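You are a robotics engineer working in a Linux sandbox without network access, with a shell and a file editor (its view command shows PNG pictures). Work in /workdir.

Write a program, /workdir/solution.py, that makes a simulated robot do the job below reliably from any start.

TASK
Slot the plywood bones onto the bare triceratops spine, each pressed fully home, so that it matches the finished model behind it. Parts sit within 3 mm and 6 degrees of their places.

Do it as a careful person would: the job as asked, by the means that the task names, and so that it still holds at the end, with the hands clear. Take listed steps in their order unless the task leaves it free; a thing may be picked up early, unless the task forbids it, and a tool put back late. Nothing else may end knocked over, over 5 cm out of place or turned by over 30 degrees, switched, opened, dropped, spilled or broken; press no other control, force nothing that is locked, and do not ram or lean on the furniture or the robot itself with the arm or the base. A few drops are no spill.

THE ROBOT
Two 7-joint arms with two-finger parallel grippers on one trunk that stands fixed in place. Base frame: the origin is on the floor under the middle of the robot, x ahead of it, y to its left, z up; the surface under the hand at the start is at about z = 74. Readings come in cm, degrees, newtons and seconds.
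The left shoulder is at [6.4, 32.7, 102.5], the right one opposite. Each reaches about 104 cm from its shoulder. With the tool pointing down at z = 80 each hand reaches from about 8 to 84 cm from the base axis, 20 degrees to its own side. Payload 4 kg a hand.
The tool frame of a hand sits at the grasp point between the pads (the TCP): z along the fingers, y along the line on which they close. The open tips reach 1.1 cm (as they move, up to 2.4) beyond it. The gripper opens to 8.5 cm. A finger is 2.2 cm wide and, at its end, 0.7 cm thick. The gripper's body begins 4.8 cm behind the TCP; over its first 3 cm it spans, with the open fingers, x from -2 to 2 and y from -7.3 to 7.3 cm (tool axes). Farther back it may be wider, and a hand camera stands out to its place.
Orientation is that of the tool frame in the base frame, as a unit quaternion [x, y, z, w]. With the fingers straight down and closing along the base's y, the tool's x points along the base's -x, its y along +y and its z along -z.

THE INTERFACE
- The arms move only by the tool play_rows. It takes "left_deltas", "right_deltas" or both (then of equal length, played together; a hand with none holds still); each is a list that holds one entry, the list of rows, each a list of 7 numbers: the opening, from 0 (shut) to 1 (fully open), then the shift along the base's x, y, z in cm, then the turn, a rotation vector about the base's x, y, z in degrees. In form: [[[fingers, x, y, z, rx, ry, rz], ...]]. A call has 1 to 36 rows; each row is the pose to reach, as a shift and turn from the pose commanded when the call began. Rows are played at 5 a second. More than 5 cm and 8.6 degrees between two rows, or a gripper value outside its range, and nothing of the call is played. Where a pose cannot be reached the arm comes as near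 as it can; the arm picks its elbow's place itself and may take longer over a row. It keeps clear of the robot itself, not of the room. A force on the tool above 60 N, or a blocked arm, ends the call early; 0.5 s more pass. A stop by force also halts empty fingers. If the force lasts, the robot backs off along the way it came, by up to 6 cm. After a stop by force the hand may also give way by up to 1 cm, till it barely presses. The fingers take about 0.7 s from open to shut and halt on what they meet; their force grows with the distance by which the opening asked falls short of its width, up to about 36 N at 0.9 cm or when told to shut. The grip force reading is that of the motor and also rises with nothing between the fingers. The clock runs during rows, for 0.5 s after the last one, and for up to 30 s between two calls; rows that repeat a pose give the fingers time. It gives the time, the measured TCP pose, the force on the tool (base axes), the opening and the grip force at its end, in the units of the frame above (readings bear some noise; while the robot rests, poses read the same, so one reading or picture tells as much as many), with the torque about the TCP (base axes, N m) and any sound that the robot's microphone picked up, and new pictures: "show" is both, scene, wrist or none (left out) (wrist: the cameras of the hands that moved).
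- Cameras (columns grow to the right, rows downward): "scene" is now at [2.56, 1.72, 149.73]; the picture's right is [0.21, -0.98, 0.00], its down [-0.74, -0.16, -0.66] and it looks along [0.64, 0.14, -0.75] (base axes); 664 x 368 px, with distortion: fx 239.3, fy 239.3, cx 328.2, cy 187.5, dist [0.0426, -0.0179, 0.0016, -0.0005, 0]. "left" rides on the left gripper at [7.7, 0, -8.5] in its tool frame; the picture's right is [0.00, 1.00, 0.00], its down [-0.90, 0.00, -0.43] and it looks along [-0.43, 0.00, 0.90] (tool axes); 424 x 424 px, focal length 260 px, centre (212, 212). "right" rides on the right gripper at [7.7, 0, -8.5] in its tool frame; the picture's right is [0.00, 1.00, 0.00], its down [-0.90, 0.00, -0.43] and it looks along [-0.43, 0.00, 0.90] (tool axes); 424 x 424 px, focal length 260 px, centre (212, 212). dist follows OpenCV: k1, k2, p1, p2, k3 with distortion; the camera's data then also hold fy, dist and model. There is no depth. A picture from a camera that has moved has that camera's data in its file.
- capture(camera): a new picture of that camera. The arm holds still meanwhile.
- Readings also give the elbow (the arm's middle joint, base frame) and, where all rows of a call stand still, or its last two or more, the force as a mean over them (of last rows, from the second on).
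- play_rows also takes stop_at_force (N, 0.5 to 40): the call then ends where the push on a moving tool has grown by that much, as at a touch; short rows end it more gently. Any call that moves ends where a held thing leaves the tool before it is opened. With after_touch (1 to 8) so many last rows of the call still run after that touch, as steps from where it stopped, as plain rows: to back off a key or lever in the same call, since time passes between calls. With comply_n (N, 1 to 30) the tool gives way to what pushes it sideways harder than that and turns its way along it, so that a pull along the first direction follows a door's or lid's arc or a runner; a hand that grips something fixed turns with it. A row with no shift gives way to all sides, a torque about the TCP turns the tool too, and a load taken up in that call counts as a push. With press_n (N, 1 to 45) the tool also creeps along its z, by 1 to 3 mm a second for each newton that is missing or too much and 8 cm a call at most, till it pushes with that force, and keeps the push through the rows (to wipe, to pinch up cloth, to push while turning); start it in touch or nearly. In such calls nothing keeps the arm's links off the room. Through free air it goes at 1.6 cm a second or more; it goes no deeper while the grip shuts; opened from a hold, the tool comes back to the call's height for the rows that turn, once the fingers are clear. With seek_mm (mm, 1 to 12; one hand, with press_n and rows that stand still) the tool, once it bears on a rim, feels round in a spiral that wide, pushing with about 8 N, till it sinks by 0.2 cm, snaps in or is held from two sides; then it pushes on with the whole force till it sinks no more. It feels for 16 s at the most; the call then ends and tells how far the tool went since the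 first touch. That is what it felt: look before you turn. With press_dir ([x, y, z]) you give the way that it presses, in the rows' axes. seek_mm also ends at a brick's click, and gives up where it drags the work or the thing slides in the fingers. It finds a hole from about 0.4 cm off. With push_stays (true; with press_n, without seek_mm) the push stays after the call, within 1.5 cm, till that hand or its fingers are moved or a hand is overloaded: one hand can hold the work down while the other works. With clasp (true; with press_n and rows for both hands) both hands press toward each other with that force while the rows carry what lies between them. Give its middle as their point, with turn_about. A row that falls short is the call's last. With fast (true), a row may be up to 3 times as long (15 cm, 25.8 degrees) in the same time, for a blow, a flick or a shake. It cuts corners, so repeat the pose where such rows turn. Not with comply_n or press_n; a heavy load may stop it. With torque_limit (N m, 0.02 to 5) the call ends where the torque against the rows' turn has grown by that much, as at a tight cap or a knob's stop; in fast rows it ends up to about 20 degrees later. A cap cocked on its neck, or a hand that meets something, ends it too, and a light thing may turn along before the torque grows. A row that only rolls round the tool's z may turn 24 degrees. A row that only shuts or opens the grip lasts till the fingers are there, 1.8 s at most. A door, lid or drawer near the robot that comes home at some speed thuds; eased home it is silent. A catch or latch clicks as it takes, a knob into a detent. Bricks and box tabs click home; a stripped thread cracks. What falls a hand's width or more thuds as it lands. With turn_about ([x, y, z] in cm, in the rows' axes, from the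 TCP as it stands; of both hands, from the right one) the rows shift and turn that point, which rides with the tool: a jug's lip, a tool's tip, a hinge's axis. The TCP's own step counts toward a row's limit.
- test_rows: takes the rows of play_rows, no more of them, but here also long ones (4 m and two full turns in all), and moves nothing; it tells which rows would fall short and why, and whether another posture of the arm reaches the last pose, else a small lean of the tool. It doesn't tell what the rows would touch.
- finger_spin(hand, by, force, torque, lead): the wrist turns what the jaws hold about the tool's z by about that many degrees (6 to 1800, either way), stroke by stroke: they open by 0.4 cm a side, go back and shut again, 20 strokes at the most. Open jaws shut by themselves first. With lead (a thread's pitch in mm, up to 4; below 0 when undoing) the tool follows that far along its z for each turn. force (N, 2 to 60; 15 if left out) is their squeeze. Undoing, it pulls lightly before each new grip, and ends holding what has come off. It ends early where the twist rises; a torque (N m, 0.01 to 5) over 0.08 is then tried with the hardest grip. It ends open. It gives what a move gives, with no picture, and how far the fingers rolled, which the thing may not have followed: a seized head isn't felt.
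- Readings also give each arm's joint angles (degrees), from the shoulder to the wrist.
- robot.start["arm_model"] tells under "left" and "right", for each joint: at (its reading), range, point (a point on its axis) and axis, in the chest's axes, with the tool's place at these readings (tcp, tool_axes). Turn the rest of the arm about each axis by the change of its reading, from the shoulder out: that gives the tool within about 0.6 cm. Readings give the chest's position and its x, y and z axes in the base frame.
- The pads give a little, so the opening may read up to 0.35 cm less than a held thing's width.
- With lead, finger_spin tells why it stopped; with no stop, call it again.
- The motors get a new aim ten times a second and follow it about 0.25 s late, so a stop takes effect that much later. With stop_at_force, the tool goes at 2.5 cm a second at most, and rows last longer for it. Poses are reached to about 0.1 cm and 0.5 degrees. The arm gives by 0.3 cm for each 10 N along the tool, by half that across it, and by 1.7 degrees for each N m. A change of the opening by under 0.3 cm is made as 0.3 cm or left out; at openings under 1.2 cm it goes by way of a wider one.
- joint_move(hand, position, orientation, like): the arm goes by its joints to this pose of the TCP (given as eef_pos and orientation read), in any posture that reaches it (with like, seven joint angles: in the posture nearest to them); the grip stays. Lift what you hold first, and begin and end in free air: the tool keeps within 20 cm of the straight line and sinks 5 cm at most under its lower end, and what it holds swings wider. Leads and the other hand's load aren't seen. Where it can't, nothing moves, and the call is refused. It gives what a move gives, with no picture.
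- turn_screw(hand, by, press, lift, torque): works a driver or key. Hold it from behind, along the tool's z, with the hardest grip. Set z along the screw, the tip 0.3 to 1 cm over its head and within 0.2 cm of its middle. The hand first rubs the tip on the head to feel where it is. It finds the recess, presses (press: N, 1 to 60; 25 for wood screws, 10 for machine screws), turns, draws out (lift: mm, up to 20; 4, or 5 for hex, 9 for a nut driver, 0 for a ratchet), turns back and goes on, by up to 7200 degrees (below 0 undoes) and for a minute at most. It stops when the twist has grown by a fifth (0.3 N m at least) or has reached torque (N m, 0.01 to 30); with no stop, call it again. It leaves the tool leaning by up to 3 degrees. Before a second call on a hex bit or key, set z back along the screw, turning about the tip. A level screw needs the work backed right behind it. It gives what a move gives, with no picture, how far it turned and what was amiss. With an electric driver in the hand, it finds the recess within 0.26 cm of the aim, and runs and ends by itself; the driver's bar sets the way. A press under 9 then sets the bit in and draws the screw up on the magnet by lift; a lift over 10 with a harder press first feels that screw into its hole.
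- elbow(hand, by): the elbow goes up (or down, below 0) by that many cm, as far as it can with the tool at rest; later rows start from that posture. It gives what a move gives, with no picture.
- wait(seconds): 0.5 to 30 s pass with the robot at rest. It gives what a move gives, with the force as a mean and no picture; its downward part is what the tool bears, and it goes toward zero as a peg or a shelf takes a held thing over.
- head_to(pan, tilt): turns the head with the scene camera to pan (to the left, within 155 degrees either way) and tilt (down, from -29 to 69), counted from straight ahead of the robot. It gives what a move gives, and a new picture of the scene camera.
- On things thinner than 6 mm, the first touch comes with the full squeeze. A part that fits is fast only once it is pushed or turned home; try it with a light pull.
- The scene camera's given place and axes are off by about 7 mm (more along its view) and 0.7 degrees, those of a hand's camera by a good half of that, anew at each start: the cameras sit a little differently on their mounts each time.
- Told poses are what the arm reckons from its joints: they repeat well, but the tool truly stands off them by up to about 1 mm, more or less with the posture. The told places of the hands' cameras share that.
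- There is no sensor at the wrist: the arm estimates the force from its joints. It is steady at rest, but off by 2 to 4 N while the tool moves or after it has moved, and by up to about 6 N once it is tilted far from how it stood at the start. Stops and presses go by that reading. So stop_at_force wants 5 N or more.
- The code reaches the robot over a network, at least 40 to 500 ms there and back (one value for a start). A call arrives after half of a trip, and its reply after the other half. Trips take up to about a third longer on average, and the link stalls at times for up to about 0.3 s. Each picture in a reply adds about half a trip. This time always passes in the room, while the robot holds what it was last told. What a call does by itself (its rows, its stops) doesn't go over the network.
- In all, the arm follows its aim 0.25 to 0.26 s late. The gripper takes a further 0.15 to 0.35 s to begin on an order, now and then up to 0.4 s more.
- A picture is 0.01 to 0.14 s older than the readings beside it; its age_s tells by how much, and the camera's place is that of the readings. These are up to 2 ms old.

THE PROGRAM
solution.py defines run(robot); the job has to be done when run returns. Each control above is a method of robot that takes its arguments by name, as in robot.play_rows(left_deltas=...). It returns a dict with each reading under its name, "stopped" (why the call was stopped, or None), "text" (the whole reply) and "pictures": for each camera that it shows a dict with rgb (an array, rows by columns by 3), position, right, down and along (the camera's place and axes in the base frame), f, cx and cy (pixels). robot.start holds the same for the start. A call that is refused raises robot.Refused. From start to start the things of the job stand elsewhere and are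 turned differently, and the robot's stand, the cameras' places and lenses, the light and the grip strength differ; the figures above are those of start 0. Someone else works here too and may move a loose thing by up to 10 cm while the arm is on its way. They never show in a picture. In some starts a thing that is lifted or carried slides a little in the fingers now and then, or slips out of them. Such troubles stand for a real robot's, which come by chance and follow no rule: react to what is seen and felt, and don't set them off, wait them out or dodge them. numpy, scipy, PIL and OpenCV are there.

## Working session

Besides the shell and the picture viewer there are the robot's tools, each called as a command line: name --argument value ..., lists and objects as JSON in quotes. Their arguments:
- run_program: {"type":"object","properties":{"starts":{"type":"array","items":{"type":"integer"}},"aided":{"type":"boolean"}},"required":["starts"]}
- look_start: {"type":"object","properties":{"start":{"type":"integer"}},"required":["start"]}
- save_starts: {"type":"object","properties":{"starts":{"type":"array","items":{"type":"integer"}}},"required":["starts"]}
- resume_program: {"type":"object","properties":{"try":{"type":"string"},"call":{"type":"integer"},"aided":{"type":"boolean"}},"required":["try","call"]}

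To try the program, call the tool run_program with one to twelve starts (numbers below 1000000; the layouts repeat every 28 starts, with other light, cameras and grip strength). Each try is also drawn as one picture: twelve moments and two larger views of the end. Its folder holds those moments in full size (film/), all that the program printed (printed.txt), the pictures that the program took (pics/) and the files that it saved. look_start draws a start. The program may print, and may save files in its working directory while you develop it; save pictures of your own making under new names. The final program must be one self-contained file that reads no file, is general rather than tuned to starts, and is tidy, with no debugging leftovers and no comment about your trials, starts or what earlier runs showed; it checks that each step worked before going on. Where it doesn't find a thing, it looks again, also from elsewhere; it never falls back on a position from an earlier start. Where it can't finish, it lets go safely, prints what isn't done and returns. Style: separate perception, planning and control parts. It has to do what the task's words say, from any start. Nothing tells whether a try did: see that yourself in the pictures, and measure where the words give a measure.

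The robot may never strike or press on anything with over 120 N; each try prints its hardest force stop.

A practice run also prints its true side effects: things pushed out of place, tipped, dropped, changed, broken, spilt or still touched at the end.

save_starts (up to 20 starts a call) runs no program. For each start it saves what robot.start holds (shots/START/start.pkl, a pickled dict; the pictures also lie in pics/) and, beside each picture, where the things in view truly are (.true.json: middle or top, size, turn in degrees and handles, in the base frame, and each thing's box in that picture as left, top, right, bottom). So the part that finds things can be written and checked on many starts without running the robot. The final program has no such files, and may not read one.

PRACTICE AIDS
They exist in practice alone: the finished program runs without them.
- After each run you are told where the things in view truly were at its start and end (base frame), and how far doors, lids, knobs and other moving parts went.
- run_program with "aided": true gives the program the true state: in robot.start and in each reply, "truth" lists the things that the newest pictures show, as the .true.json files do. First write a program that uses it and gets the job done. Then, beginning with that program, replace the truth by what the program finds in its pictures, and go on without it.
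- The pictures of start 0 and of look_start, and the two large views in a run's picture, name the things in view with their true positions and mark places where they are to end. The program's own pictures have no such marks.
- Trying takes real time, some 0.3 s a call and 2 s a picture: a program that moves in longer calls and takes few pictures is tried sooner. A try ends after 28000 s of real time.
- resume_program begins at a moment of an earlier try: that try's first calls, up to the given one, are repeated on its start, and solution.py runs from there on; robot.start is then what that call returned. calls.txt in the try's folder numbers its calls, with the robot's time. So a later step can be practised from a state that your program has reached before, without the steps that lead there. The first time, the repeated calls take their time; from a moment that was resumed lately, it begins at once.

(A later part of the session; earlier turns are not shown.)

```bash
cd /workdir && cat src/40_planning.py src/50_control.py
```

```text
# ======================================================================================
# Planning: postures, paths, viewpoints and grasps
# ======================================================================================

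POINTING_DOWN = np.diag([1.0, -1.0, -1.0])
CEILING = TABLE_HEIGHT + 17.5
PICK_GAP, RELEASE_GAP = 2.0, 1.5
LOW_HOVER = JOINT_OVERLAP + 0.5
PARK_POSTURE = (-33, 5, 0, 100, 0, 75, 0)
ARM_CLEARANCE = 2.0
MOST_SLIDE = 4.2
AWKWARD, IMPOSSIBLE = 3.2, 30


def tool_axes(yaw, lean=(0, 0, 0)):
    return turn(lean) @ turn(UP * yaw) @ POINTING_DOWN


def yaw_and_lean(tool):
    along = tool[:3, 2]
    axis = np.cross(-UP, along)
    lean = unit(axis) * np.degrees(np.arctan2(np.linalg.norm(axis), -along[2]))
    return bearing(turn(-lean) @ tool[:3, 0]), lean


def signed_angle(a, b, axis):
    return np.degrees(np.arctan2(np.cross(a, b) @ axis, a @ b))


class ArmModel:
    """An arm with its elbow up, for judging which tool poses suit it."""

    def __init__(self, start, hand):
        model = start["arm_model"][hand]
        points = np.array(model["point"] + [model["tcp"]], float)
        self.upper, self.fore, self.hand = np.linalg.norm(np.diff(points[[1, 3, 5, 7]], axis=0), axis=1)
        self.shoulder = np.array(start["chest position"]) + (*points[0, :2], points[1, 2])
        self.reach = self.upper + self.fore - 0.6
        outward = np.copysign(PARK_POSTURE[0], self.shoulder[1])
        self.park = pose(self.shoulder + turn(UP * outward) @ (35, 0, 2.5), tool_axes(outward))

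    def wrist(self, tool):
        return tool[:3, 3] - self.hand * tool[:3, 2]

    def stretch(self, tool):
        return np.linalg.norm(self.wrist(tool) - self.shoulder)

    def heading(self, point):
        return bearing(point - self.shoulder)

    def elbow(self, tool):
        line = self.wrist(tool) - self.shoulder
        span = min(np.linalg.norm(line), self.reach)
        along, line = (span ** 2 + self.upper ** 2 - self.fore ** 2) / (2 * span), unit(line)
        return self.shoulder + along * line + np.sqrt(max(self.upper ** 2 - along ** 2, 0)) * unit(UP - line[2] * line)

    def wrist_angles(self, tool):
        """The forearm's twist, the wrist's bend and the hand's roll."""
        wrist = self.wrist(tool)
        forearm = unit(wrist - self.elbow(tool))
        hinge = unit(np.cross(forearm, tool[:3, 2]))
        return (signed_angle(unit(np.cross(UP, wrist - self.shoulder)), hinge, forearm),
                signed_angle(forearm, tool[:3, 2], hinge), signed_angle(-hinge, tool[:3, 1], tool[:3, 2]))

    def strain(self, tool):
        """0 for an easy pose, more toward the arm's limits, and infinite beyond them."""
        stretch = self.stretch(tool)
        if not 31 < stretch <= self.reach or np.linalg.norm(self.wrist(tool)[:2]) < 29:
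            return np.inf
        twist, bend, roll = np.abs(self.wrist_angles(tool))
        if twist > 100 or not 12 < bend < 112 or roll > 152:
            return np.inf
        excess = [(stretch - self.reach + 4) / 4, (38 - stretch) / 7, (twist - 60) / 40, (30 - bend) / 18,
                  (bend - 100) / 12, (roll - 95) / 57]
        return float(np.sum(np.maximum(excess, 0) ** 2))

    def eased(self, tool, pivot, slack=0.0):
        """The pose, leaned about a pivot as little as brings it within reach."""
        axis = unit(np.cross(self.wrist(tool) - pivot, self.shoulder - self.wrist(tool)))
        for angle in np.arange(0, 45, 0.5):
            leaned = turned_about(tool, axis * angle, pivot)
            if self.stretch(leaned) <= self.reach - slack:
                break
        return leaned

    def spheres(self, tool):
        """The arm and hand as centres and radii."""
        elbow, wrist = self.elbow(tool), self.wrist(tool)
        hand = transform(tool, [(0, 0, -24), (0, 0, -17), (5, 0, -15), (0, 0, -9), (7.5, 0, -10), (0, 3.5, -5),
                                (0, -3.5, -5), (0, 0, 0)])
        centres = np.vstack([np.linspace(self.shoulder, elbow, 7), np.linspace(elbow, wrist, 6), hand])
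        return centres, np.r_[[6.5] * 7, [5.5] * 6, 5, 5, 5, 6, 3.5, 3.5, 3.5, 4]


def sphere_gap(first, second):
    distances = np.linalg.norm(first[0][:, None] - second[0], axis=2)
    return (distances - first[1][:, None] - second[1]).min()


def cloud(bodies):
    return np.vstack([transform(body.pose, body.plate.cloud) for body in bodies] + [np.zeros((0, 3))])


def line_path(model, start, goal, pivot):
    """Closely spaced poses from start to goal, turning the way that the wrist can.

    pivot is a point of the tool; the tool leans about it where the arm would not reach.
    """
    (yaw, lean), (last_yaw, last_lean) = yaw_and_lean(start), yaw_and_lean(goal)
    first, last = transform(start, pivot), transform(goal, pivot)
    slack = min(model.reach - max(model.stretch(start), model.stretch(goal)), 1.0)
    spacing, options = np.clip(np.linalg.norm(last - first) / 12, 0.25, 0.74), []
    for swing in wrapped(last_yaw - yaw) * np.ones(2) - (0, np.copysign(360, wrapped(last_yaw - yaw))):
        count = int(max(np.linalg.norm(last - first) / spacing, np.hypot(swing, np.linalg.norm(last_lean - lean)) / 1.8)) + 1
        path = []
        for share in np.arange(1, count + 1) / count:
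            point = first + share * (last - first)
            axes = tool_axes(yaw + share * swing, lean + share * (last_lean - lean))
            path.append(model.eased(pose(point - axes @ pivot, axes), point, min(slack, 1.0) - 0.01))
        rolls = np.unwrap([model.wrist_angles(tool)[2] for tool in [start] + path[::-5][::-1]], period=360)
        options.append((np.abs(rolls).max(), path))
        if options[0][0] < 165:
            break
    return min(options, key=lambda option: option[0])[1]


def thinned(start, path, stride):
    """As few of the poses as leave no step longer than the stride or wider than a row allows."""
    kept = [start]
    for tool, following in zip(path, path[1:] + [None]):
        if following is None or np.any(np.array(separation(kept[-1], following)) > (stride, 7.5)):
            kept.append(tool)
    return kept[1:]


def load_points(world, arm):
    """The corners of what a hand holds, in the tool's frame; the fingertips if it is empty."""
    return np.vstack([UP * tip_reach(PLY)] + [transform(piece.link.pose, piece.plate.points) for piece in world.on(arm)])


def raised(world, arm, tool, ceiling=CEILING):
    """The pose straight above this one at which the hand and its load clear everything."""
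    load = load_points(world, arm)
    lowest = min(hand_shape(arm.gap).lowest(tool), transform(tool, load)[:, 2].min())
    tool = shifted(tool, UP * max(ceiling - lowest, 0))
    return arm.model.eased(tool, transform(tool, far_end(load)))


def far_end(load):
    return load[load[:, 2] > load[:, 2].max() - 1].mean(0)


def route(world, arm, start, goal):
    """Paths up from the start, across, and down to the goal or to the ceiling over it."""
    pivot, shape = far_end(load_points(world, arm)), hand_shape(arm.gap)
    tall = cloud(world.model.fixed if world.model.found else [])
    for ceiling in CEILING + np.array([0, 5, 10]):
        stops = [start, raised(world, arm, start, ceiling), raised(world, arm, goal, ceiling), raised(world, arm, goal)]
        legs = [line_path(arm.model, a, b, pivot) for a, b in zip(stops, stops[1:]) if max(separation(a, b)) > 0.02]
        if all(shape.clearance(tool, tall) > 2 for tool in sum(legs, [])[::3]):
            break
    return legs


def descent(world, arm, goal):
    """Paths to the point over a goal at the tool's present height, and straight down from there."""
    pivot = far_end(load_points(world, arm))
    above = shifted(goal, UP * (transform(arm.aim, pivot) - transform(goal, pivot))[2])
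    above = arm.model.eased(above, transform(above, pivot))
    return [line_path(arm.model, a, b, pivot) for a, b in ((arm.aim, above), (above, goal))]


def arm_gap(model, legs, spheres):
    """How near an arm comes to the other's spheres along these paths."""
    return min([sphere_gap(model.spheres(tool), spheres) for tool in sum(legs, [])[::-2]], default=np.inf)


def vantage(world, arm, target, distances, preference, obstacles=()):
    """The best viewpoint that an arm can get to and away from, or None.

    obstacles are the other arm's spheres as it stands, and as it is going to stand.
    """
    things = cloud([body for body in world.bodies() if body not in world.on(arm)])
    model, shape = arm.model, hand_shape(arm.gap)
    free = (tool for tool in viewpoints(model, target, distances, preference, arm.aim)
            if shape.lowest(tool) >= CEILING and shape.clearance(tool, things) > 2.5
            and all(arm_gap(model, [[tool]], spheres) > ARM_CLEARANCE + 1.5 for spheres in obstacles))
    for tool in itertools.islice(free, 25):
        there_and_back = route(world, arm, arm.aim, tool) + route(world, arm, tool, model.park)
        if all(arm_gap(model, there_and_back, spheres) > ARM_CLEARANCE for spheres in obstacles[:1]):
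            return tool
    return None


def viewpoints(model, target, distances, preference, near):
    """Tool poses whose camera looks at the target, the best and nearest first.

    preference(direction, tool) rates a direction of view; less is better.
    """
    leans = [np.zeros(3)] + [angle * turn(UP * side)[0] for angle in (12, 24, 34, 44) for side in range(0, 360, 30)]
    rated = []
    for yaw, lean in itertools.product(range(0, 360, 15), leans):
        axes = tool_axes(yaw, lean)
        direction = axes @ CAMERA_AXES[:, 2]
        for rank, distance in enumerate(distances):
            tool = pose(target - distance * direction - axes @ CAMERA_PLACE, axes)
            cost = preference(direction, tool)
            if cost < np.inf:
                way = np.linalg.norm(tool[:3, 3] - near[:3, 3]) / 150 + np.linalg.norm(axes - near[:3, :3]) / 8
                rated.append((cost + model.strain(tool) + 0.3 * rank + np.linalg.norm(lean) / 200 + way, tool))
    return [tool for cost, tool in sorted(rated, key=lambda entry: entry[0]) if cost < np.inf]


def facing(normal, elevation):
    """Prefers views of a face with that normal from about that many degrees above."""
    def preference(direction, _):
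        squareness, steepness = abs(unit(direction[:2]) @ normal[:2]), np.degrees(np.arcsin(-direction[2]))
        if squareness < 0.55 or abs(steepness - elevation) > 16:
            return np.inf
        return 5 * (1 - min(squareness, 0.92)) ** 2 + ((steepness - elevation) / 16) ** 2
    return preference


def anywhere(direction, _):
    """Prefers flat views, from any side."""
    return 3 * direction[2] ** 2


def along(wanted):
    """Prefers views in about that direction."""
    def preference(direction, _):
        return np.inf if direction @ wanted < 0.9 else 40 * (1 - direction @ wanted)
    return preference


def from_above(model, roll):
    """Prefers steep views with the hand rolled by that much."""
    def preference(direction, tool):
        return np.inf if direction[2] > -0.7 else ((model.wrist_angles(tool)[2] - roll) / 25) ** 2
    return preference


def pad_area(plate, tool):
    """How much of the plate lies between the pads, with the tool's pose given in the plate's frame."""
    local = transform(inverse(tool), plate.dots)
    beyond = local[:, 2] - tip_reach(PLY)
    return np.sum((np.abs(local[:, 0]) < 1.1) & (beyond < 0) & (beyond > -3.8)) * DOT_SPACING ** 2


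def pinch(tip, tilt, camera_side):
    """The tool's pose, in a plate's frame, with the fingertips at that point of its faces."""
    axes = turn((0, tilt, 0)) @ tool_axes(90 - 90 * camera_side)
    return pose(np.asarray(tip) - tip_reach(PLY) * axes[:, 2], axes)


@functools.cache
def face_grasps(kind, tilt, camera_side):
    """Ways to pinch a piece from above, as (weakness, tool in the piece's frame); the firmest first."""
    plate, grasps = SHAPES[kind], []
    if kind in CARRIERS:
        x, z = SLOT_ENDS[kind]
        for aside, above in itertools.product(np.arange(1.5, 3.7, 0.25), np.arange(-1.6, 1.0, 0.35)):
            tool = pinch((x - np.sign(x) * aside, 0, z + above), tilt, camera_side)
            grasps.append((pad_area(plate, tool), 0.3 * (aside - 1.5), tool))
    else:
        forward = turn((0, tilt, 0)) @ -UP
        for depth in (1.8, 1.3, 0.8) if kind == "frill" else (0.9, 0.7, 0.5, 0.3):
            tool = pinch(UP * (plate.high[2] - 0.8) + depth * forward, tilt, camera_side)
            grasps.append((pad_area(plate, tool), 0, tool))
    ample = 5.0 if kind in CARRIERS else 2.5
    rated = [(lever + 3 * max(1 - area / ample, 0) ** 2 - area / 100, tool) for area, lever, tool in grasps if area > 1.2]
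    return sorted(rated, key=lambda entry: entry[0])


def surroundings(bodies, frame):
    """Bodies as seen from a frame, in a form that can be a key."""
    return tuple((body.plate, tuple(np.round(inverse(frame) @ body.pose, 2).ravel())) for body in bodies)


@functools.lru_cache(64)
def surrounding_cloud(around):
    return np.vstack([transform(np.reshape(frame, (4, 4)), plate.cloud) for plate, frame in around])


@functools.cache
def fitting_grasp(kind, tilt, camera_side, at_start, at_seat):
    """The firmest grasp that leaves the fingers room in both surroundings, or None."""
    for weakness, tool in face_grasps(kind, tilt, camera_side):
        if (hand_shape(RELEASE_GAP).clearance(tool, surrounding_cloud(at_seat)) > 0.22
                and hand_shape(PICK_GAP).clearance(tool, surrounding_cloud(at_start)) > 0.3):
            return weakness, tool
    return None


class Transfer:
    """A way to take a piece to its seat: which arm, and the tool in the piece's frame."""

    def __init__(self, piece, arm, grasp, seat, cost):
        self.piece, self.arm, self.grasp, self.seat, self.cost = piece, arm, grasp, seat, cost


def work_strain(model, tool, rise):
    """The strain of working at a pose and straight above it."""
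    strain = model.strain(tool)
    return max(strain, model.strain(shifted(tool, UP * rise))) if strain < np.inf else strain


def has_room(world, tool, board):
    """Whether a hand at work on one board keeps clear of what stands on the others."""
    others = cloud([body for each in world.boards if each is not board for body in world.group(each)])
    return hand_shape(PICK_GAP).clearance(tool, others) > 0.8


def plan_transfer(world, arms, piece, seat):
    """The easiest way to take a piece from where it stands to its seat, or None."""
    start, spine, best = piece.pose, world.spine.link.pose, None
    at_start = surroundings([body for body in world.group(piece.carrier) if body is not piece], start)
    ends = [(end, surroundings(world.group(world.spine), spine @ end)) for end in equivalents(piece.kind, seat)]
    for tilt, side in itertools.product(sorted(range(-45, 46, 5), key=abs), (1, -1)):
        leaning = (tilt / 22) ** 2 + abs(tilt) / 60 + 0.3 * (tilt * side > 0)
        for end, at_seat in ends:
            fitting = (best is None or leaning < best.cost) and fitting_grasp(piece.kind, tilt, side, at_start, at_seat)
            for arm in arms if fitting else ():
                weakness, grasp = fitting
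                pick, place = start @ grasp, spine @ end @ grasp
                cost = (leaning + weakness + work_strain(arm.model, pick, HOLDER_DEPTH + 0.4)
                        + work_strain(arm.model, place, LOW_HOVER))
                if (cost < (best.cost if best else np.inf)
                        and has_room(world, pick, piece.carrier) and has_room(world, place, world.spine)):
                    best = Transfer(piece, arm, grasp, end, cost)
    return best


def plan_step(world, arms, kind, seat):
    """The easiest transfer of any piece of that kind from a holder, or None."""
    plans = [plan_transfer(world, arms, piece, seat) for piece in world.pieces
             if piece.kind == kind and piece.carrier in world.holders]
    return min(filter(None, plans), key=lambda plan: plan.cost, default=None)


def outlook(world, arms, steps, chosen=None):
    """What the steps (or the chosen ones among them) would cost, done one after another."""
    before = [(piece, piece.carrier, piece.link.pose) for piece in world.pieces]
    costs = {}
    for index, (kind, seat) in enumerate(steps):
        stock = [piece for piece in world.pieces if piece.kind == kind and piece.carrier in world.holders]
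        plan = None
        if stock and (chosen is None or index in chosen):
            plan = plan_step(world, arms, kind, seat)
            costs[index] = plan.cost if plan else IMPOSSIBLE
        if stock:
            (plan.piece if plan else stock[0]).put(world.spine, plan.seat if plan else seat)
    for piece, carrier, frame in before:
        piece.put(carrier, frame)
    return costs


def slide_goals(world, board):
    """Poses near a board's own place to which it can be slid without touching another."""
    others = cKDTree(cloud([body for each in world.boards if each is not board for body in each.fixed[:2]])[:, :2])
    footprint = transform(board.fixed[0].chain[1].pose, board.fixed[0].plate.cloud)
    for direction, angle in itertools.product(range(90, 271, 30), (0, -20, 20)):
        goal = shifted(board.origin @ pose(yaw=angle), MOST_SLIDE * turn(UP * direction)[:, 0])
        points = transform(goal, footprint)
        if others.query(points[:, :2])[0].min() > 3 and min(map(world.inside_table, points[::5])) > 3:
            yield goal


def handles(world, board):
    """Tool poses, in a board's frame, that pinch something by which it can be slid."""
    for tilt, side in itertools.product((0, -10, 10, -20, 20, -30, 30), (1, -1)):
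        if board is world.spine:
            yield from (pinch((x, 0, z), tilt, side) for x, z in ((0, 10.4), (-2.8, 10.5), (-12.8, 8.6), (11.3, 8.2)))
        else:
            yield from (piece.link.pose @ tool for piece in world.on(board) for _, tool in face_grasps(piece.kind, tilt, side)[:1])


def plan_handle(world, arms, board, goal):
    """The arm and handle with which to slide a board to that pose, or None."""
    options = [(work_strain(arm.model, board.link.pose @ handle, 2) + work_strain(arm.model, goal @ handle, 2)
                + np.linalg.norm(handle[:2, 3]) / 6 + 6 * (1 + handle[2, 2]), arm, handle)
               for handle in handles(world, board) for arm in arms]
    own = transform(inverse(board.link.pose), cloud(world.group(board)))
    for cost, arm, handle in sorted(options, key=lambda option: option[0]):
        if (cost < np.inf and hand_shape(PICK_GAP).clearance(handle, own) > 0.35
                and all(has_room(world, place @ handle, board) for place in (board.link.pose, goal))):
            return arm, handle
    return None


def plan_slide(world, arms, steps):
    """Where a step is out of easy reach: (board, goal, arm, handle) of a slide that helps, or None."""
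    costs = outlook(world, arms, steps)
    hard = [index for index, cost in costs.items() if cost > AWKWARD]
    if not hard:
        return None

    def cost_with(board, goal, chosen=None):
        was, board.link.pose = board.link.pose, goal
        total = sum(outlook(world, arms, steps, chosen).values())
        board.link.pose = was
        return total + separation(board.origin, goal)[1] / 40

    kinds = {steps[index][0] for index in hard}
    boards = [world.spine] + [board for board in world.holders if any(piece.kind in kinds for piece in world.on(board))]
    slides = sorted(((board, goal) for board in boards for goal in slide_goals(world, board)),
                    key=lambda slide: cost_with(*slide, hard))
    for total, board, goal in sorted(((cost_with(*slide), *slide) for slide in slides[:5]), key=lambda entry: entry[0]):
        handle = total < sum(costs.values()) - 2 and plan_handle(world, arms, board, goal)
        if handle:
            return board, goal, *handle
    return None
# ======================================================================================
# Control: moving an arm, gripping and pressing
# ======================================================================================

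MOST_ROWS = 36
TOUCH = 8
MOST_PUSH = 50


class Rig:
    """The robot and its latest readings."""

    def __init__(self, robot):
        self.robot, self.reading = robot, dict(robot.start)

    def call(self, name, **arguments):
        reply = getattr(self.robot, name)(**arguments)
        self.reading.update(reply)
        return reply


class Arm:
    """One arm. aim is the pose that it was last told; link is where its tool is."""

    def __init__(self, rig, hand):
        self.rig, self.hand, self.found = rig, hand, True
        self.model = ArmModel(rig.robot.start, hand)
        self.bias, self.gap = np.zeros(3), FULL_GAP
        self.aim = self.tool
        self.link, self.mount = Link(self.aim), Link()
        self.calibrated = False

    def read(self, name):
        return np.array(self.rig.reading[f"{self.hand}_{name}"], float)

    @property
    def tool(self):
        return pose(self.read("eef_pos") + self.bias, Rotation.from_quat(self.read("orientation")).as_matrix())

    @property
    def holding(self):
        return abs(self.read("finger_gap") - PLY) < 0.25 and self.read("grasp_force") > 10

    def picture(self):
        """A picture from the hand's camera, whose told place also gives the tool's pose more finely."""
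        picture = self.rig.call("capture", camera=self.hand)["pictures"][self.hand]
        self.link.pose = camera_pose(picture) @ inverse(CAMERA)
        self.bias += 0.4 * (self.link.pose[:3, 3] - self.tool[:3, 3])
        step = 0.35 * deviation(self.aim, self.link.pose)
        self.aim = self.aim @ pose(step[:3], turn(step[3:]))
        return picture

    def play(self, poses, **options):
        """Plays the poses as rows. Tells whether all of them ran."""
        while poses:
            turns = [turn_vector(tool[:3, :3] @ self.aim[:3, :3].T) for tool in poses[:MOST_ROWS]]
            turns = list(itertools.takewhile(lambda vector: np.linalg.norm(vector) < 150, turns))
            rows = [np.r_[self.gap / FULL_GAP, tool[:3, 3] - self.aim[:3, 3], vector].tolist()
                    for tool, vector in zip(poses, turns)]
            reply = self.rig.call("play_rows", **{f"{self.hand}_deltas": [rows]}, **options)
            self.link.pose = self.tool
            if reply["stopped"]:
                self.aim = self.tool
                return False
            self.aim, poses = poses[len(rows) - 1], poses[len(rows):]
        return True

    def follow(self, legs, stride=4.0, **options):
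        """Follows paths one after another, pausing at the corners. Tells whether it arrived."""
        poses = []
        for leg in legs:
            poses += thinned(poses[-1] if poses else self.aim, leg, stride) + leg[-1:]
        self.play(poses + poses[-1:], **options)
        if np.any(np.array(separation(self.tool, poses[-1])) > (0.4, 2.0)):
            self.aim = self.tool
            return False
        return True

    def line(self, goal):
        return [line_path(self.model, self.aim, goal, np.zeros(3))]

    def feel(self, legs, force=TOUCH):
        """Follows paths slowly, stopping at a touch. Tells whether it arrived."""
        return self.follow(legs, 0.8, stop_at_force=force)

    def grip(self, gap):
        self.gap = gap
        self.play([self.aim] * 2)

    def unwind(self, goal, posture):
        """Goes by the joints to a pose, in that posture. Tells whether it could."""
        try:
            self.rig.call("joint_move", hand=self.hand, position=goal[:3, 3].tolist(), like=list(posture),
                          orientation=Rotation.from_matrix(goal[:3, :3]).as_quat().tolist())
        except self.rig.robot.Refused:
            return False
        self.aim = self.link.pose = self.tool
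        return True

    def press(self, idle):
        """Pushes down harder and harder, giving way sideways. Tells whether something snapped home.

        idle is the force that the arm reads when it touches nothing.
        """
        for _ in range(10):
            force = self.read("contact_force") - idle
            if force[2] > MOST_PUSH - 3 or not self.holding:
                break
            step = np.r_[np.clip(0.012 * force[:2], -0.1, 0.1), -0.5]
            ran = self.play([shifted(self.aim, step * share) for share in (0.5, 1)])
            if "snap" in self.rig.reading["text"]:
                return True
            if not ran:
                break
        return False

    def relax(self):
        """Takes the push off without moving what is held."""
        self.play(self.line(self.tool)[0])
```

```bash
cd /workdir && cat src/60_job.py; cat dev/debug.py dev/build.py dev/load.py dev/replay.py
```

```text
# ======================================================================================
# The job
# ======================================================================================

CUBE = np.array(list(itertools.product((-1, 1), repeat=3)))


class Job:
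    def __init__(self, robot):
        self.rig, self.world = Rig(robot), World()
        self.arms = [Arm(self.rig, hand) for hand in HANDS]

    def partner(self, arm):
        return self.arms[1 - self.arms.index(arm)]

    # ---- getting about

    def travel(self, arm, goal):
        """Takes a hand over everything to a pose, or to the ceiling over it."""
        other = self.partner(arm)
        legs = route(self.world, arm, arm.aim, goal)
        if arm_gap(arm.model, legs, other.model.spheres(other.aim)) < ARM_CLEARANCE and not self.world.on(other):
            other.follow(route(self.world, other, other.aim, other.model.park))
        if legs and not arm.follow(legs, 3.0 if self.world.on(arm) else 4.5):
            raise Trouble(f"the {arm.hand} arm did not get to its goal")

    def park(self, arm):
        self.travel(arm, arm.model.park)

    def straighten(self, arm):
        """Parks an arm in the posture that the plans count on."""
        if not arm.unwind(arm.model.park, PARK_POSTURE):
            self.park(arm)
            arm.unwind(arm.model.park, PARK_POSTURE)

    # ---- looking

    def look(self, arm):
        view, other = View(arm.picture(), arm.mount), self.partner(arm)
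        own = hand_shape(arm.gap)
        view.hide(transform(arm.link.pose, own.corners[:own.seen_by_own_camera]), 4 if arm.calibrated else 14)
        view.hide(transform(other.link.pose, hand_shape(other.gap).corners), 3)
        centres, radii = other.model.spheres(other.link.pose)
        view.hide(centres[:13, None] + 0.8 * radii[:13, None, None] * CUBE, 0)
        return view

    def overview(self):
        """Finds the boards that are not known, with the head camera."""
        for pan, tilt in ((0, 50), (15, 42), (-15, 42)):
            picture = self.rig.call("head_to", pan=pan, tilt=tilt)["pictures"]["scene"]
            survey(self.world, View(picture, Link()))
            if all(board.found for board in self.world.boards):
                return
        raise Trouble("not found: " + ", ".join(board.name for board in self.world.boards if not board.found))

    def visit(self, arm, board, preference, distances=(30, 35, 40)):
        """Looks at a board from a viewpoint of that kind and measures it. Returns the view, or None."""
        arm.gap = FULL_GAP
        target = board.link.pose[:3, 3] + UP * (3 if board in self.world.holders else 7)
        tool = vantage(self.world, arm, target, distances, preference)
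        if tool is None:
            return None
        self.travel(arm, tool)
        view = self.look(arm)
        return view if locate(self.world, board, view, ARM_PLAY if arm.calibrated else MOUNT_PLAY) else None

    def find(self, arm, board):
        """Looks for a board from several sides, and then over the whole table."""
        for attempt in range(3):
            for roll in (-60, 60):
                if self.visit(arm, board, from_above(arm.model, roll), (34, 40)):
                    return
            for each in self.arms:
                if not self.world.on(each):
                    self.park(each)
            board.found = False
            board.not_at.append(board.link.pose)
            self.overview()
        raise Trouble(f"the {board.name} is not to be seen")

    def prepare(self, arm):
        """Measures how a hand's camera sits on its mount."""
        spine = self.world.spine
        holder = min(self.world.holders, key=lambda board: np.linalg.norm(board.link.pose[:3, 3] - arm.model.shoulder))
        for attempt in range(3):
            sightings = []
            for board, roll in ((holder, -70), (holder, 70), (spine, 20), (spine, None)):
                preference = facing(spine.link.pose[:3, 1], 40) if roll is None else from_above(arm.model, roll)
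                view = self.visit(arm, board, preference)
                if view:
                    sightings.append((view, board))
                elif roll is not None:
                    self.find(arm, board)
            if len(sightings) >= 3 and calibrate(self.world, arm.mount, sightings):
                arm.calibrated = True
                return
        raise Trouble(f"the {arm.hand} camera's pictures do not agree")

    def read_model(self):
        """The order of the ribs on the finished model, from tail to head."""
        model, totals = self.world.model, {}
        for arm, elevation in itertools.product(self.arms[::-1], (24, 36)):
            view = self.visit(arm, model, facing(model.link.pose[:3, 1], elevation), (30, 36, 42, 50))
            if view:
                for ribs, evidence in rib_evidence(self.world, view).items():
                    totals[ribs] = totals.get(ribs, 0) + evidence
                best, second = sorted(totals, key=totals.get)[:-3:-1]
                self.world.dress_model(best)
                if totals[best] - totals[second] > 12:
                    return best
        if not totals:
            raise Trouble("the finished model is not to be seen")
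        return best

    # ---- taking hold

    def sight(self, arm, board, tool):
        """Looks at a board from over a pose of the tool. Tells whether it still stands where it was."""
        was, arm.gap = board.link.pose, FULL_GAP
        self.travel(arm, shifted(tool, UP * 12))
        if not locate(self.world, board, self.look(arm), ARM_PLAY):
            self.find(arm, board)
        distance, angle = separation(was, board.link.pose)
        return distance < 1 and angle < 4

    def pinch(self, arm, tool):
        """Comes down from above and shuts the fingers there. Tells whether they hold plywood."""
        arm.grip(PICK_GAP)
        if arm.feel(descent(self.world, arm, tool)):
            arm.grip(0)
            if arm.holding:
                return True
            arm.grip(PICK_GAP)
        self.withdraw(arm)
        return False

    def withdraw(self, arm):
        """Rises straight, and then on to the ceiling."""
        clear = shifted(arm.aim, UP * LOW_HOVER)
        arm.follow(arm.line(clear) + route(self.world, arm, clear, clear), 2.0)

    def slide(self, board, goal, arm, handle):
        """Slides a board along the table, by something that stands on it."""
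        if self.sight(arm, board, board.link.pose @ handle) and self.pinch(arm, board.link.pose @ handle):
            arm.feel(arm.line(shifted(goal @ handle, UP * 0.1)), 25)
            arm.relax()
            arm.grip(PICK_GAP)
            board.link.pose, origin = arm.tool @ inverse(handle), board.origin
            self.withdraw(arm)
            self.sight(arm, board, arm.aim @ pose((0, 0, 9)))
            board.origin = origin

    def make_room(self, steps):
        """Slides boards a little nearer where the steps ahead are out of easy reach."""
        for attempt in range(3):
            slide = plan_slide(self.world, self.arms, steps)
            if slide is None:
                return
            self.slide(*slide)

    def take(self, steps):
        """Takes the piece for the first of the steps from its holder."""
        kind, seat = steps[0]
        for attempt in range(6):
            plan = plan_step(self.world, self.arms, kind, seat)
            if plan is None or plan.cost > 2 * AWKWARD:
                self.make_room(steps)
                plan = plan_step(self.world, self.arms, kind, seat)
            if plan is None:
                raise Trouble(f"the {kind} is out of reach")
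            arm, piece = plan.arm, plan.piece
            if self.sight(arm, piece.carrier, piece.pose @ plan.grasp) and self.pinch(arm, piece.pose @ plan.grasp):
                piece.put(arm, inverse(plan.grasp))
                piece.seat = plan.seat
                arm.follow(arm.line(shifted(arm.aim, UP * (HOLDER_DEPTH + 0.4))), 0.8)
                return arm, piece
        raise Trouble(f"the {kind} could not be taken")

    # ---- putting it on the spine

    def home(self, piece):
        """The tool's pose when the piece that it holds is home."""
        seat = piece.seat
        if piece.kind in CARRIERS:
            bone = next(bone for bone in self.world.on(self.world.spine) if bone.kind == CARRIERS[piece.kind][0])
            seat = bone.link.pose @ inverse(bone.seat) @ seat
        return self.world.spine.link.pose @ seat @ inverse(piece.link.pose)

    def watch(self, arm, piece):
        """Brings the other hand to where it sees the held piece over its place."""
        other, home = self.partner(arm), self.home(piece)
        seated = home @ piece.link.pose
        target = transform(seated, slot_end(piece.kind)) + UP * 2.5
        obstacles = [arm.model.spheres(tool) for tool in (arm.aim, home)]
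        other.gap = FULL_GAP
        for preference, distances in ((facing(seated[:3, 1], 28), (26, 31, 36)), (anywhere, (30, 38, 46))):
            tool = vantage(self.world, other, target, distances, preference, obstacles)
            if tool is not None:
                return self.travel(other, tool)
        raise Trouble("no view of the place")

    def measure(self, arm, piece):
        """Measures the held piece and the spine."""
        if not arm.holding:
            raise Trouble(f"the {piece.kind} slipped out")
        own, other = self.look(arm), self.look(self.partner(arm))
        if not gauge(self.world, piece, own, other):
            found = any(locate(self.world, self.world.spine, view, ARM_PLAY) for view in (other, own))
            if not found or not gauge(self.world, piece, own, other):
                raise Trouble(f"the {piece.kind} and its place are not both to be seen")

    def hover(self, arm, piece):
        """Lowers a held piece to just over its slot."""
        aside = np.zeros(3)
        if piece.kind in CARRIERS:
            aside = -0.6 * np.sign(SLOT_ENDS[piece.kind][0]) * self.world.spine.link.pose[:3, 0]
        for attempt in range(4):
            was = self.home(piece)
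            self.travel(arm, shifted(was, aside))
            self.watch(arm, piece)
            self.measure(arm, piece)
            if separation(was, self.home(piece))[0] < 2:
                break
        if not arm.feel(descent(self.world, arm, shifted(self.home(piece), aside + UP * LOW_HOVER))):
            raise Trouble(f"the {piece.kind} met something on its way down")

    def insert(self, arm, piece):
        """Feeds a hovering piece into its slot and presses it home."""
        for attempt in range(4):
            for look in range(3):
                was = self.home(piece)
                self.measure(arm, piece)
                if separation(was, self.home(piece))[0] < 0.35:
                    break
                arm.feel(arm.line(shifted(self.home(piece), UP * LOW_HOVER)))
            home, idle = self.home(piece), arm.read("contact_force")
            arm.follow(descent(self.world, arm, home), 0.3, stop_at_force=TOUCH)
            if arm.tool[2, 3] - home[2, 3] < 0.5:
                snapped = "snap" in self.rig.reading["text"] or arm.press(idle)
                arm.relax()
                return snapped
            arm.follow(arm.line(shifted(arm.tool, UP * (home[2, 3] + LOW_HOVER - arm.tool[2, 3]))), 0.8)
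        raise Trouble(f"the {piece.kind} does not go into its slot")

    def release(self, arm, piece):
        arm.grip(RELEASE_GAP)
        piece.put(self.world.spine, piece.seat)
        self.withdraw(arm)

    def is_home(self, arm, piece):
        if not gauge_seated(self.world, piece, self.look(arm)):
            return False
        distance, angle = separation(piece.link.pose, piece.seat)
        return distance < 0.2 and angle < 4

    def assemble(self, steps):
        arm, piece = self.take(steps)
        self.hover(arm, piece)
        self.insert(arm, piece)
        self.release(arm, piece)
        if not self.is_home(self.partner(arm), piece):
            raise Trouble(f"the {piece.kind} is not home")

    def run(self):
        for arm in self.arms:
            self.straighten(arm)
        self.overview()
        for arm in self.arms:
            self.prepare(arm)
        steps = seats(self.read_model())
        self.make_room(steps)
        for index in range(len(steps)):
            try:
                self.assemble(steps[index:])
            except Trouble as trouble:
                print("Not done:", trouble)
                if any(self.world.on(arm) for arm in self.arms):
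                    return
        for arm in self.arms:
            self.park(arm)


def run(robot):
    Job(robot).run()


# ---------------------------------------------------------------- development logging
import pickle as _pickle, time as _time, traceback as _tb
np.set_printoptions(suppress=True, linewidth=220, precision=2)
_LOG = []
_STATE = {"depth": 0, "truth": {}, "n": 0, "job": None}


def _say(*a):
    print("  " * _STATE["depth"] + " ".join(str(x) for x in a), flush=True)


def _name(x):
    for k in ("hand", "kind", "name"):
        if isinstance(getattr(x, k, None), str):
            return getattr(x, k)
    if isinstance(x, np.ndarray) and x.shape == (4, 4):
        return str(x[:3, 3].round(1))
    return x if isinstance(x, (str, int, float, bool, type(None))) else ""


def _wrap(owner, name, after=None):
    get = owner.__getitem__ if isinstance(owner, dict) else lambda n: getattr(owner, n)
    try:
        f = get(name)
    except (KeyError, AttributeError):
        return

    def g(*a, **k):
        _say(">", name, *[_name(x) for x in a])
        _STATE["depth"] += 1
        t = _time.process_time()
        try:
            r = f(*a, **k)
            if after:
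                after(r, *a)
            if isinstance(r, (bool, np.bool_)) or _time.process_time() - t > 3:
                _say("=", _name(r), f"cpu {_time.process_time() - t:.1f}")
            return r
        except Trouble as e:
            _say("TROUBLE", e)
            raise
        finally:
            _STATE["depth"] -= 1
    if isinstance(owner, dict):
        owner[name] = g
    else:
        setattr(owner, name, g)


_call = Rig.call


def _logged_call(self, name, **k):
    try:
        r = _call(self, name, **k)
    except self.robot.Refused as e:
        _LOG.append((name, k, "refused " + str(e)))
        _say("REFUSED", name, e)
        raise
    _LOG.append((name, k, r))
    _STATE["n"] += 1
    for t in r.get("truth") or []:
        _STATE["truth"].setdefault(t["name"], []).append(t)
    _STATE["now"] = r.get("truth") or _STATE.get("now")
    heard = [l for l in r["text"].split("\n") if "heard" in l]
    if name in ("play_rows", "joint_move", "wait"):
        hands = [h for h in HANDS if h + "_deltas" in k or k.get("hand") == h]
        for h in hands:
            n = len(k.get(h + "_deltas", [[]])[0])
            _say(f"#{_STATE['n']} t{r['t']:.0f} {h[0]} {n}r", np.array(r[h + "_eef_pos"]), "F", np.array(r[h + "_contact_force"]), "gap", r[h + "_finger_gap"],
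                 np.round(r[h + "_joint angles"]).astype(int).tolist(), "STOP " + str(r["stopped"]) if r["stopped"] else "", *heard)
    else:
        _say(f"#{_STATE['n']} {name}", k if name != "test_rows" else r["text"], *heard)
    return r


Rig.call = _logged_call
_best_fit = best_fit


def best_fit(scenes, freedom, guesses, rate, reaches=WIDE_STEPS):
    ratings = []

    def rated(found):
        ratings.append(rate(found))
        return ratings[-1]
    r = _best_fit(scenes, freedom, guesses, rated, reaches)
    _say("fit", np.round(ratings, 2), "slack", *[deviation(np.eye(4), v.slack.pose) for v, _ in scenes if v.slack in freedom])
    _STATE["scenes"] = scenes
    if _STATE.get("hook"):
        _STATE["hook"](scenes, ratings)
    return r


def _board(b):
    p = b.link.pose
    c = transform(p, (-0.575, 0, 0)) if b.name in ("spine", "finished model") else p[:3, 3]
    true = [t for t in _STATE.get("now") or [] if t["name"].endswith(b.name)]
    extra = ("ERR", c[:2] - true[0]["centre"][:2], round(wrapped(bearing(p[:, 0]) - true[0]["yaw"]), 1)) if true else ()
    _say(b.name, c, round(bearing(p[:, 0]), 1), *extra)


def _after_gauge(r, world, piece, own, other):
    _board(world.spine)
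    job = _STATE["job"]
    _say("grip", deviation(_STATE["grip"], piece.link.pose), "mounted", *[deviation(b.seat, b.link.pose)[3:].round(1) for b in world.on(world.spine)[:2]])
    _say("piece off seat", deviation(job.home(piece) @ piece.link.pose @ pose(slot_end(piece.kind)), piece.pose @ pose(slot_end(piece.kind))))


def _after_pick(r, job, steps):
    arm, piece = r
    grasp = inverse(piece.link.pose)
    _say("took", piece.kind, arm.hand)
    _STATE["grip"] = piece.link.pose.copy()
    _say("tilt", round(np.degrees(np.arccos(-grasp[2, 2]))), "tool in piece", grasp[:3, 3], "pad", round(pad_area(piece.plate, grasp), 1))


_G = globals()
_wrap(_G, "locate", lambda r, w, b, *a: _board(b))
_wrap(_G, "survey", lambda r, w, v: [_board(b) for b in w.boards])
_wrap(_G, "calibrate", lambda r, w, m, s: (_say("mount", deviation(np.eye(4), m.pose)), [_board(b) for b in {b for _, b in s}]))
_wrap(_G, "rib_evidence", lambda r, *a: _say({"".join(x[0] for x in k): round(v) for k, v in r.items()}))
_wrap(_G, "gauge", _after_gauge)
_wrap(_G, "gauge_seated", lambda r, w, p, v: _say("seated", deviation(p.seat, p.link.pose)))
_wrap(Job, "take", _after_pick)
for _n in [n for n in vars(Job) if not n.startswith("_") and n not in ("take", "measure", "run", "partner", "home", "look", "travel")]:
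    _wrap(Job, _n)
_wrap(Arm, "press")
_wrap(_G, "plan_slide", lambda r, *a: r and _say(r[0].name, r[1][:3, 3] - r[0].link.pose[:3, 3], deviation(r[0].link.pose, r[1])[5], r[2].hand, r[3][:3, 3]))


def run(robot):
    job = _STATE["job"] = Job(robot)
    _STATE["now"] = robot.start.get("truth")
    try:
        job.run()
    except Exception:
        print(_tb.format_exc())
    finally:
        print("CPU", round(_time.process_time()), "calls", _STATE["n"], "t", job.rig.reading["t"])
        if not _STATE.get("replay"):
            _pickle.dump((robot.start, _LOG), open("log.pkl", "wb"))
import glob,sys
parts=[open(f).read().strip('\n') for f in sorted(glob.glob('/workdir/src/*.py'))]
s='\n\n\n'.join(parts)+'\n'
if 'final' not in sys.argv:
    s+=open('/workdir/dev/debug.py').read()
    for f in sys.argv[1:]: s+='\n'+open(f).read()
open('/workdir/solution.py','w').write(s)
compile(s,'solution.py','exec'); print(len(s.split('\n')),'lines')
import glob,sys,pickle,time
for f in sorted(glob.glob('/workdir/src/[0-8]*.py')):
    exec(compile(open(f).read(),f,'exec'))
np.set_printoptions(suppress=True,linewidth=200,precision=2)
def overlay(v,bodies):
    label,_=render(v,bodies)
    im=cv2.resize(v.rgb.astype(np.uint8)[:,:,::-1],None,fx=FINE,fy=FINE,interpolation=cv2.INTER_CUBIC)
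    e=(label!=np.roll(label,1,0))|(label!=np.roll(label,1,1))
    im[e]=(255,255,0)
    m=cv2.resize(v.mask,None,fx=FINE,fy=FINE,interpolation=cv2.INTER_NEAREST)
    im[(m!=np.roll(m,1,0))|(m!=np.roll(m,1,1))]=(0,0,255)
    return im
def montage(ims,nc,path='v/o.png',scale=1):
    ims=[cv2.resize(i,None,fx=scale,fy=scale,interpolation=cv2.INTER_AREA) for i in ims]
    H=max(i.shape[0] for i in ims);W=max(i.shape[1] for i in ims)
    ims=[np.pad(i,((0,H-i.shape[0]),(0,W-i.shape[1]),(0,0))) for i in ims]
    while len(ims)%nc: ims.append(np.zeros_like(ims[0]))
    cv2.imwrite(path,np.vstack([np.hstack(ims[i:i+nc]) for i in range(0,len(ims),nc)]))
def eef(L,h): return pose(L[h+'_eef_pos'],Rotation.from_quat(L[h+'_orientation']).as_matrix())
"""python3 dev/replay.py RUN [pictures-from-call [to-call]]: runs the present source on a recorded try."""
import sys,pickle,glob
exec(open('/workdir/dev/load.py').read())
exec(compile(open('/workdir/dev/debug.py').read(),'debug','exec'))
class Done(BaseException): pass
class Fake:
    class Refused(Exception): pass
        s.start,s.log=pickle.load(open(path+'/log.pkl','rb')); s.i=0
    def __getattr__(s,name):
        def f(**k):
            if s.i>=len(s.log) or s.i>=STOP: raise Done()
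            n,kk,r=s.log[s.i]; s.i+=1
            if n!=name or set(k)!=set(kk): print('DIVERGED at',s.i,n,name,set(k),set(kk)); raise Done()
            if isinstance(r,str): raise s.Refused(r)
            return r
        return f
path=glob.glob(f'/workdir/runs/{sys.argv[1]}*')[0]
FROM=int(sys.argv[2]) if len(sys.argv)>2 else 10**9; STOP=int(sys.argv[3]) if len(sys.argv)>3 else 10**9
IMS=[]
def hook(scenes,ratings):
    if _STATE['n']>=FROM:
        for v,b in scenes:
            im=overlay(v,b); cv2.putText(im,f"#{_STATE['n']} {max(ratings):.2f}",(10,50),0,1.6,(0,0,255),3); IMS.append(im)
_STATE['hook']=hook; _STATE['replay']=True
if __name__=='__main__':
    try: run(Fake(path))
    except Done: pass
    if IMS: montage(IMS[:12],2 if len(IMS)<5 else 3,scale=.7 if len(IMS)<5 else .5)
```

```bash
cd /workdir && ls runs runs/009* dev v && for r in runs/009*; do echo $r; grep -n -i "left the tool\|thud\|TROUBLE\|Not done" $r/printed.txt | head; tail -5 $r/printed.txt; done; cat dev/truth.py; cat dev/t6.py
```

```text
dev:
base.py
base2.py
build.py
debug.py
ex1.py
ex2.py
ex3.py
ex4.py
g1.py
g2.py
g3.py
g4.py
g5.py
g6.py
g7.py
lay.py
load.py
mont.py
reach.py
replay.py
show.py
t1.py
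t2.py
t3.pkl
t3.py
t4.py
t5.py
t6.py
t7.py
t8.py
truth.py
u1.py
u2.py
vis0.py

runs:
002_start1
004_start9
005_start9
006_start12
007_start12
008_start12
009_start0
009_start14
009_start19
009_start24

runs/009_start0:
calls.txt
film
film.png
log.pkl
pics
printed.txt
solution.py

runs/009_start14:
calls.txt
film
film.png
log.pkl
pics
printed.txt
solution.py

runs/009_start19:
calls.txt
film
film.png
log.pkl
pics
printed.txt
solution.py

runs/009_start24:
calls.txt
film
film.png
log.pkl
pics
printed.txt
solution.py

v:
a.png
m0.png
m1.png
o.png
o2.png
show.png
show1.png
runs/009_start0
64:    TROUBLE the spine is not to be seen
65:  TROUBLE the spine is not to be seen
81:    raise Trouble(f"the {board.name} is not to be seen")
82:<run_path>.Trouble: the spine is not to be seen
  File "solution.py", line 1433, in find
    raise Trouble(f"the {board.name} is not to be seen")
<run_path>.Trouble: the spine is not to be seen

CPU 6 calls 12 t 38.9
runs/009_start14
490:    #169 t473 r 19r [ 60.62 -17.56  99.54] F [-0.2 -3.1  1.2] gap 0.0 [6, 40, -20, 61, 13, 82, 70] STOP stopped in row 14 (right hand): the held thing left the tool; the commanded pose is now the measured one heard: thud
491:    TROUBLE the right arm did not get to its goal
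492:  TROUBLE the right arm did not get to its goal
493:Not done: the right arm did not get to its goal
    #169 t473 r 19r [ 60.62 -17.56  99.54] F [-0.2 -3.1  1.2] gap 0.0 [6, 40, -20, 61, 13, 82, 70] STOP stopped in row 14 (right hand): the held thing left the tool; the commanded pose is now the measured one heard: thud
    TROUBLE the right arm did not get to its goal
  TROUBLE the right arm did not get to its goal
Not done: the right arm did not get to its goal
CPU 101 calls 169 t 473.3
runs/009_start19
184:    #56 t161 l 25r [66.95 27.82 96.49] F [-0.8  1.2  0.6] gap 0.0 [18, 44, 18, 57, -3, 78, -76] STOP stopped in row 5 (left hand): the held thing left the tool; the commanded pose is now the measured one
185:    TROUBLE the left arm did not get to its goal
186:  TROUBLE the left arm did not get to its goal
187:Not done: the left arm did not get to its goal
    #56 t161 l 25r [66.95 27.82 96.49] F [-0.8  1.2  0.6] gap 0.0 [18, 44, 18, 57, -3, 78, -76] STOP stopped in row 5 (left hand): the held thing left the tool; the commanded pose is now the measured one
    TROUBLE the left arm did not get to its goal
  TROUBLE the left arm did not get to its goal
Not done: the left arm did not get to its goal
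CPU 27 calls 56 t 160.9
runs/009_start24
690:    #232 t584 l 19r [53.74 18.09 95.06] F [ 0.  -0.3 -1. ] gap 0.0 [7, 31, -16, 84, 9, 66, 33] STOP stopped in row 5 (left hand): the held thing left the tool; the commanded pose is now the measured one
691:    TROUBLE the left arm did not get to its goal
692:  TROUBLE the left arm did not get to its goal
693:Not done: the left arm did not get to its goal
    #232 t584 l 19r [53.74 18.09 95.06] F [ 0.  -0.3 -1. ] gap 0.0 [7, 31, -16, 84, 9, 66, 33] STOP stopped in row 5 (left hand): the held thing left the tool; the commanded pose is now the measured one
    TROUBLE the left arm did not get to its goal
  TROUBLE the left arm did not get to its goal
Not done: the left arm did not get to its goal
CPU 71 calls 232 t 584.0
import json,glob,numpy as np
def layout(s):
    T={}
    for f in glob.glob(f'/workdir/shots/{s}/pics/*.true.json'):
        for t in json.load(open(f))['things']:
            L=T.setdefault(t['name'],[])
            if not any(np.allclose(t['centre'],u['centre'],atol=.2) for u in L): L.append(t)
    def cy(n): return np.array(T[n][0]['centre'][:2]),T[n][0]['yaw']
    def R(a): a=np.radians(a); return np.array([[np.cos(a),-np.sin(a)],[np.sin(a),np.cos(a)]])
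    c,a=cy('dinosaur spine'); out={'spine':(c+R(a)@[0.575,0],a)}
    if 'bone holder' in T: out['bones']=cy('bone holder')
    else:
        c,a=cy('yellow shoulder bone'); a+=90; out['bones']=(c-R(a)@[4,0],a)
    if 'leg holder' in T: out['legs']=cy('leg holder')
    else: out['legs']=(np.mean([t['centre'][:2] for n in ('blue foreleg','green hind leg') for t in T[n]],0),T['blue foreleg'][0]['yaw'])
    return out
exec(open('dev/load.py').read())
from truth import layout
class A: pass
def mk(s):
    st=pickle.load(open(f'shots/{s}/start.pkl','rb')); L=layout(s); w=World()
    for b,n in zip(w.boards,('bones','legs','spine')): b.origin=b.link.pose=pose((*L[n][0],74),yaw=L[n][1]); b.found=True
    w.model.link.pose=pose((max(90,L['spine'][0][0]+26),L['spine'][0][1],83),yaw=-115); w.model.found=True
    w.table_top=np.array([(30,-52),(110,-52),(110,55),(30,55)],np.float32); arms=[]
    for h in HANDS: a=A(); a.hand=h; a.model=ArmModel(st,h); arms.append(a)
    return w,arms
def table(w,arms,steps):
    before=[(p,p.carrier,p.link.pose) for p in w.pieces]; out=[]
    for kind,seat in steps:
        T=plan_step(w,arms,kind,seat)
        if not T: out.append('  ---NONE--- '); next(p for p in w.pieces if p.kind==kind and p.carrier is not w.spine).put(w.spine,seat); continue
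        out.append(f"{T.arm.hand[0]}{np.degrees(np.arccos(-T.grasp[2,2])):3.0f} {T.cost:3.1f} {pad_area(T.piece.plate,T.grasp):3.1f}|")
        T.piece.put(w.spine,T.seat)
    for p,c,f in before: p.put(c,f)
    return ' '.join(out)
if __name__=='__main__':
  for s in (list(map(int,sys.argv[1:])) or range(28)):
    w,arms=mk(s); t=time.time(); steps=seats(['middle rib','long rib','short rib'])
    print(f'{s:2d}',table(w,arms,steps),round(time.time()-t,1))
    for i in range(3):
        t=time.time(); sl=plan_slide(w,arms,steps)
        if not sl: break
        b,g,a,h=sl; print('   slide',b.name,g[:2,3]-b.origin[:2,3],round(deviation(b.origin,g)[5]),a.hand,h[:3,3],round(np.degrees(np.arccos(-h[2,2]))),round(time.time()-t,1))
        b.link.pose=g; print('  ',table(w,arms,steps))
```

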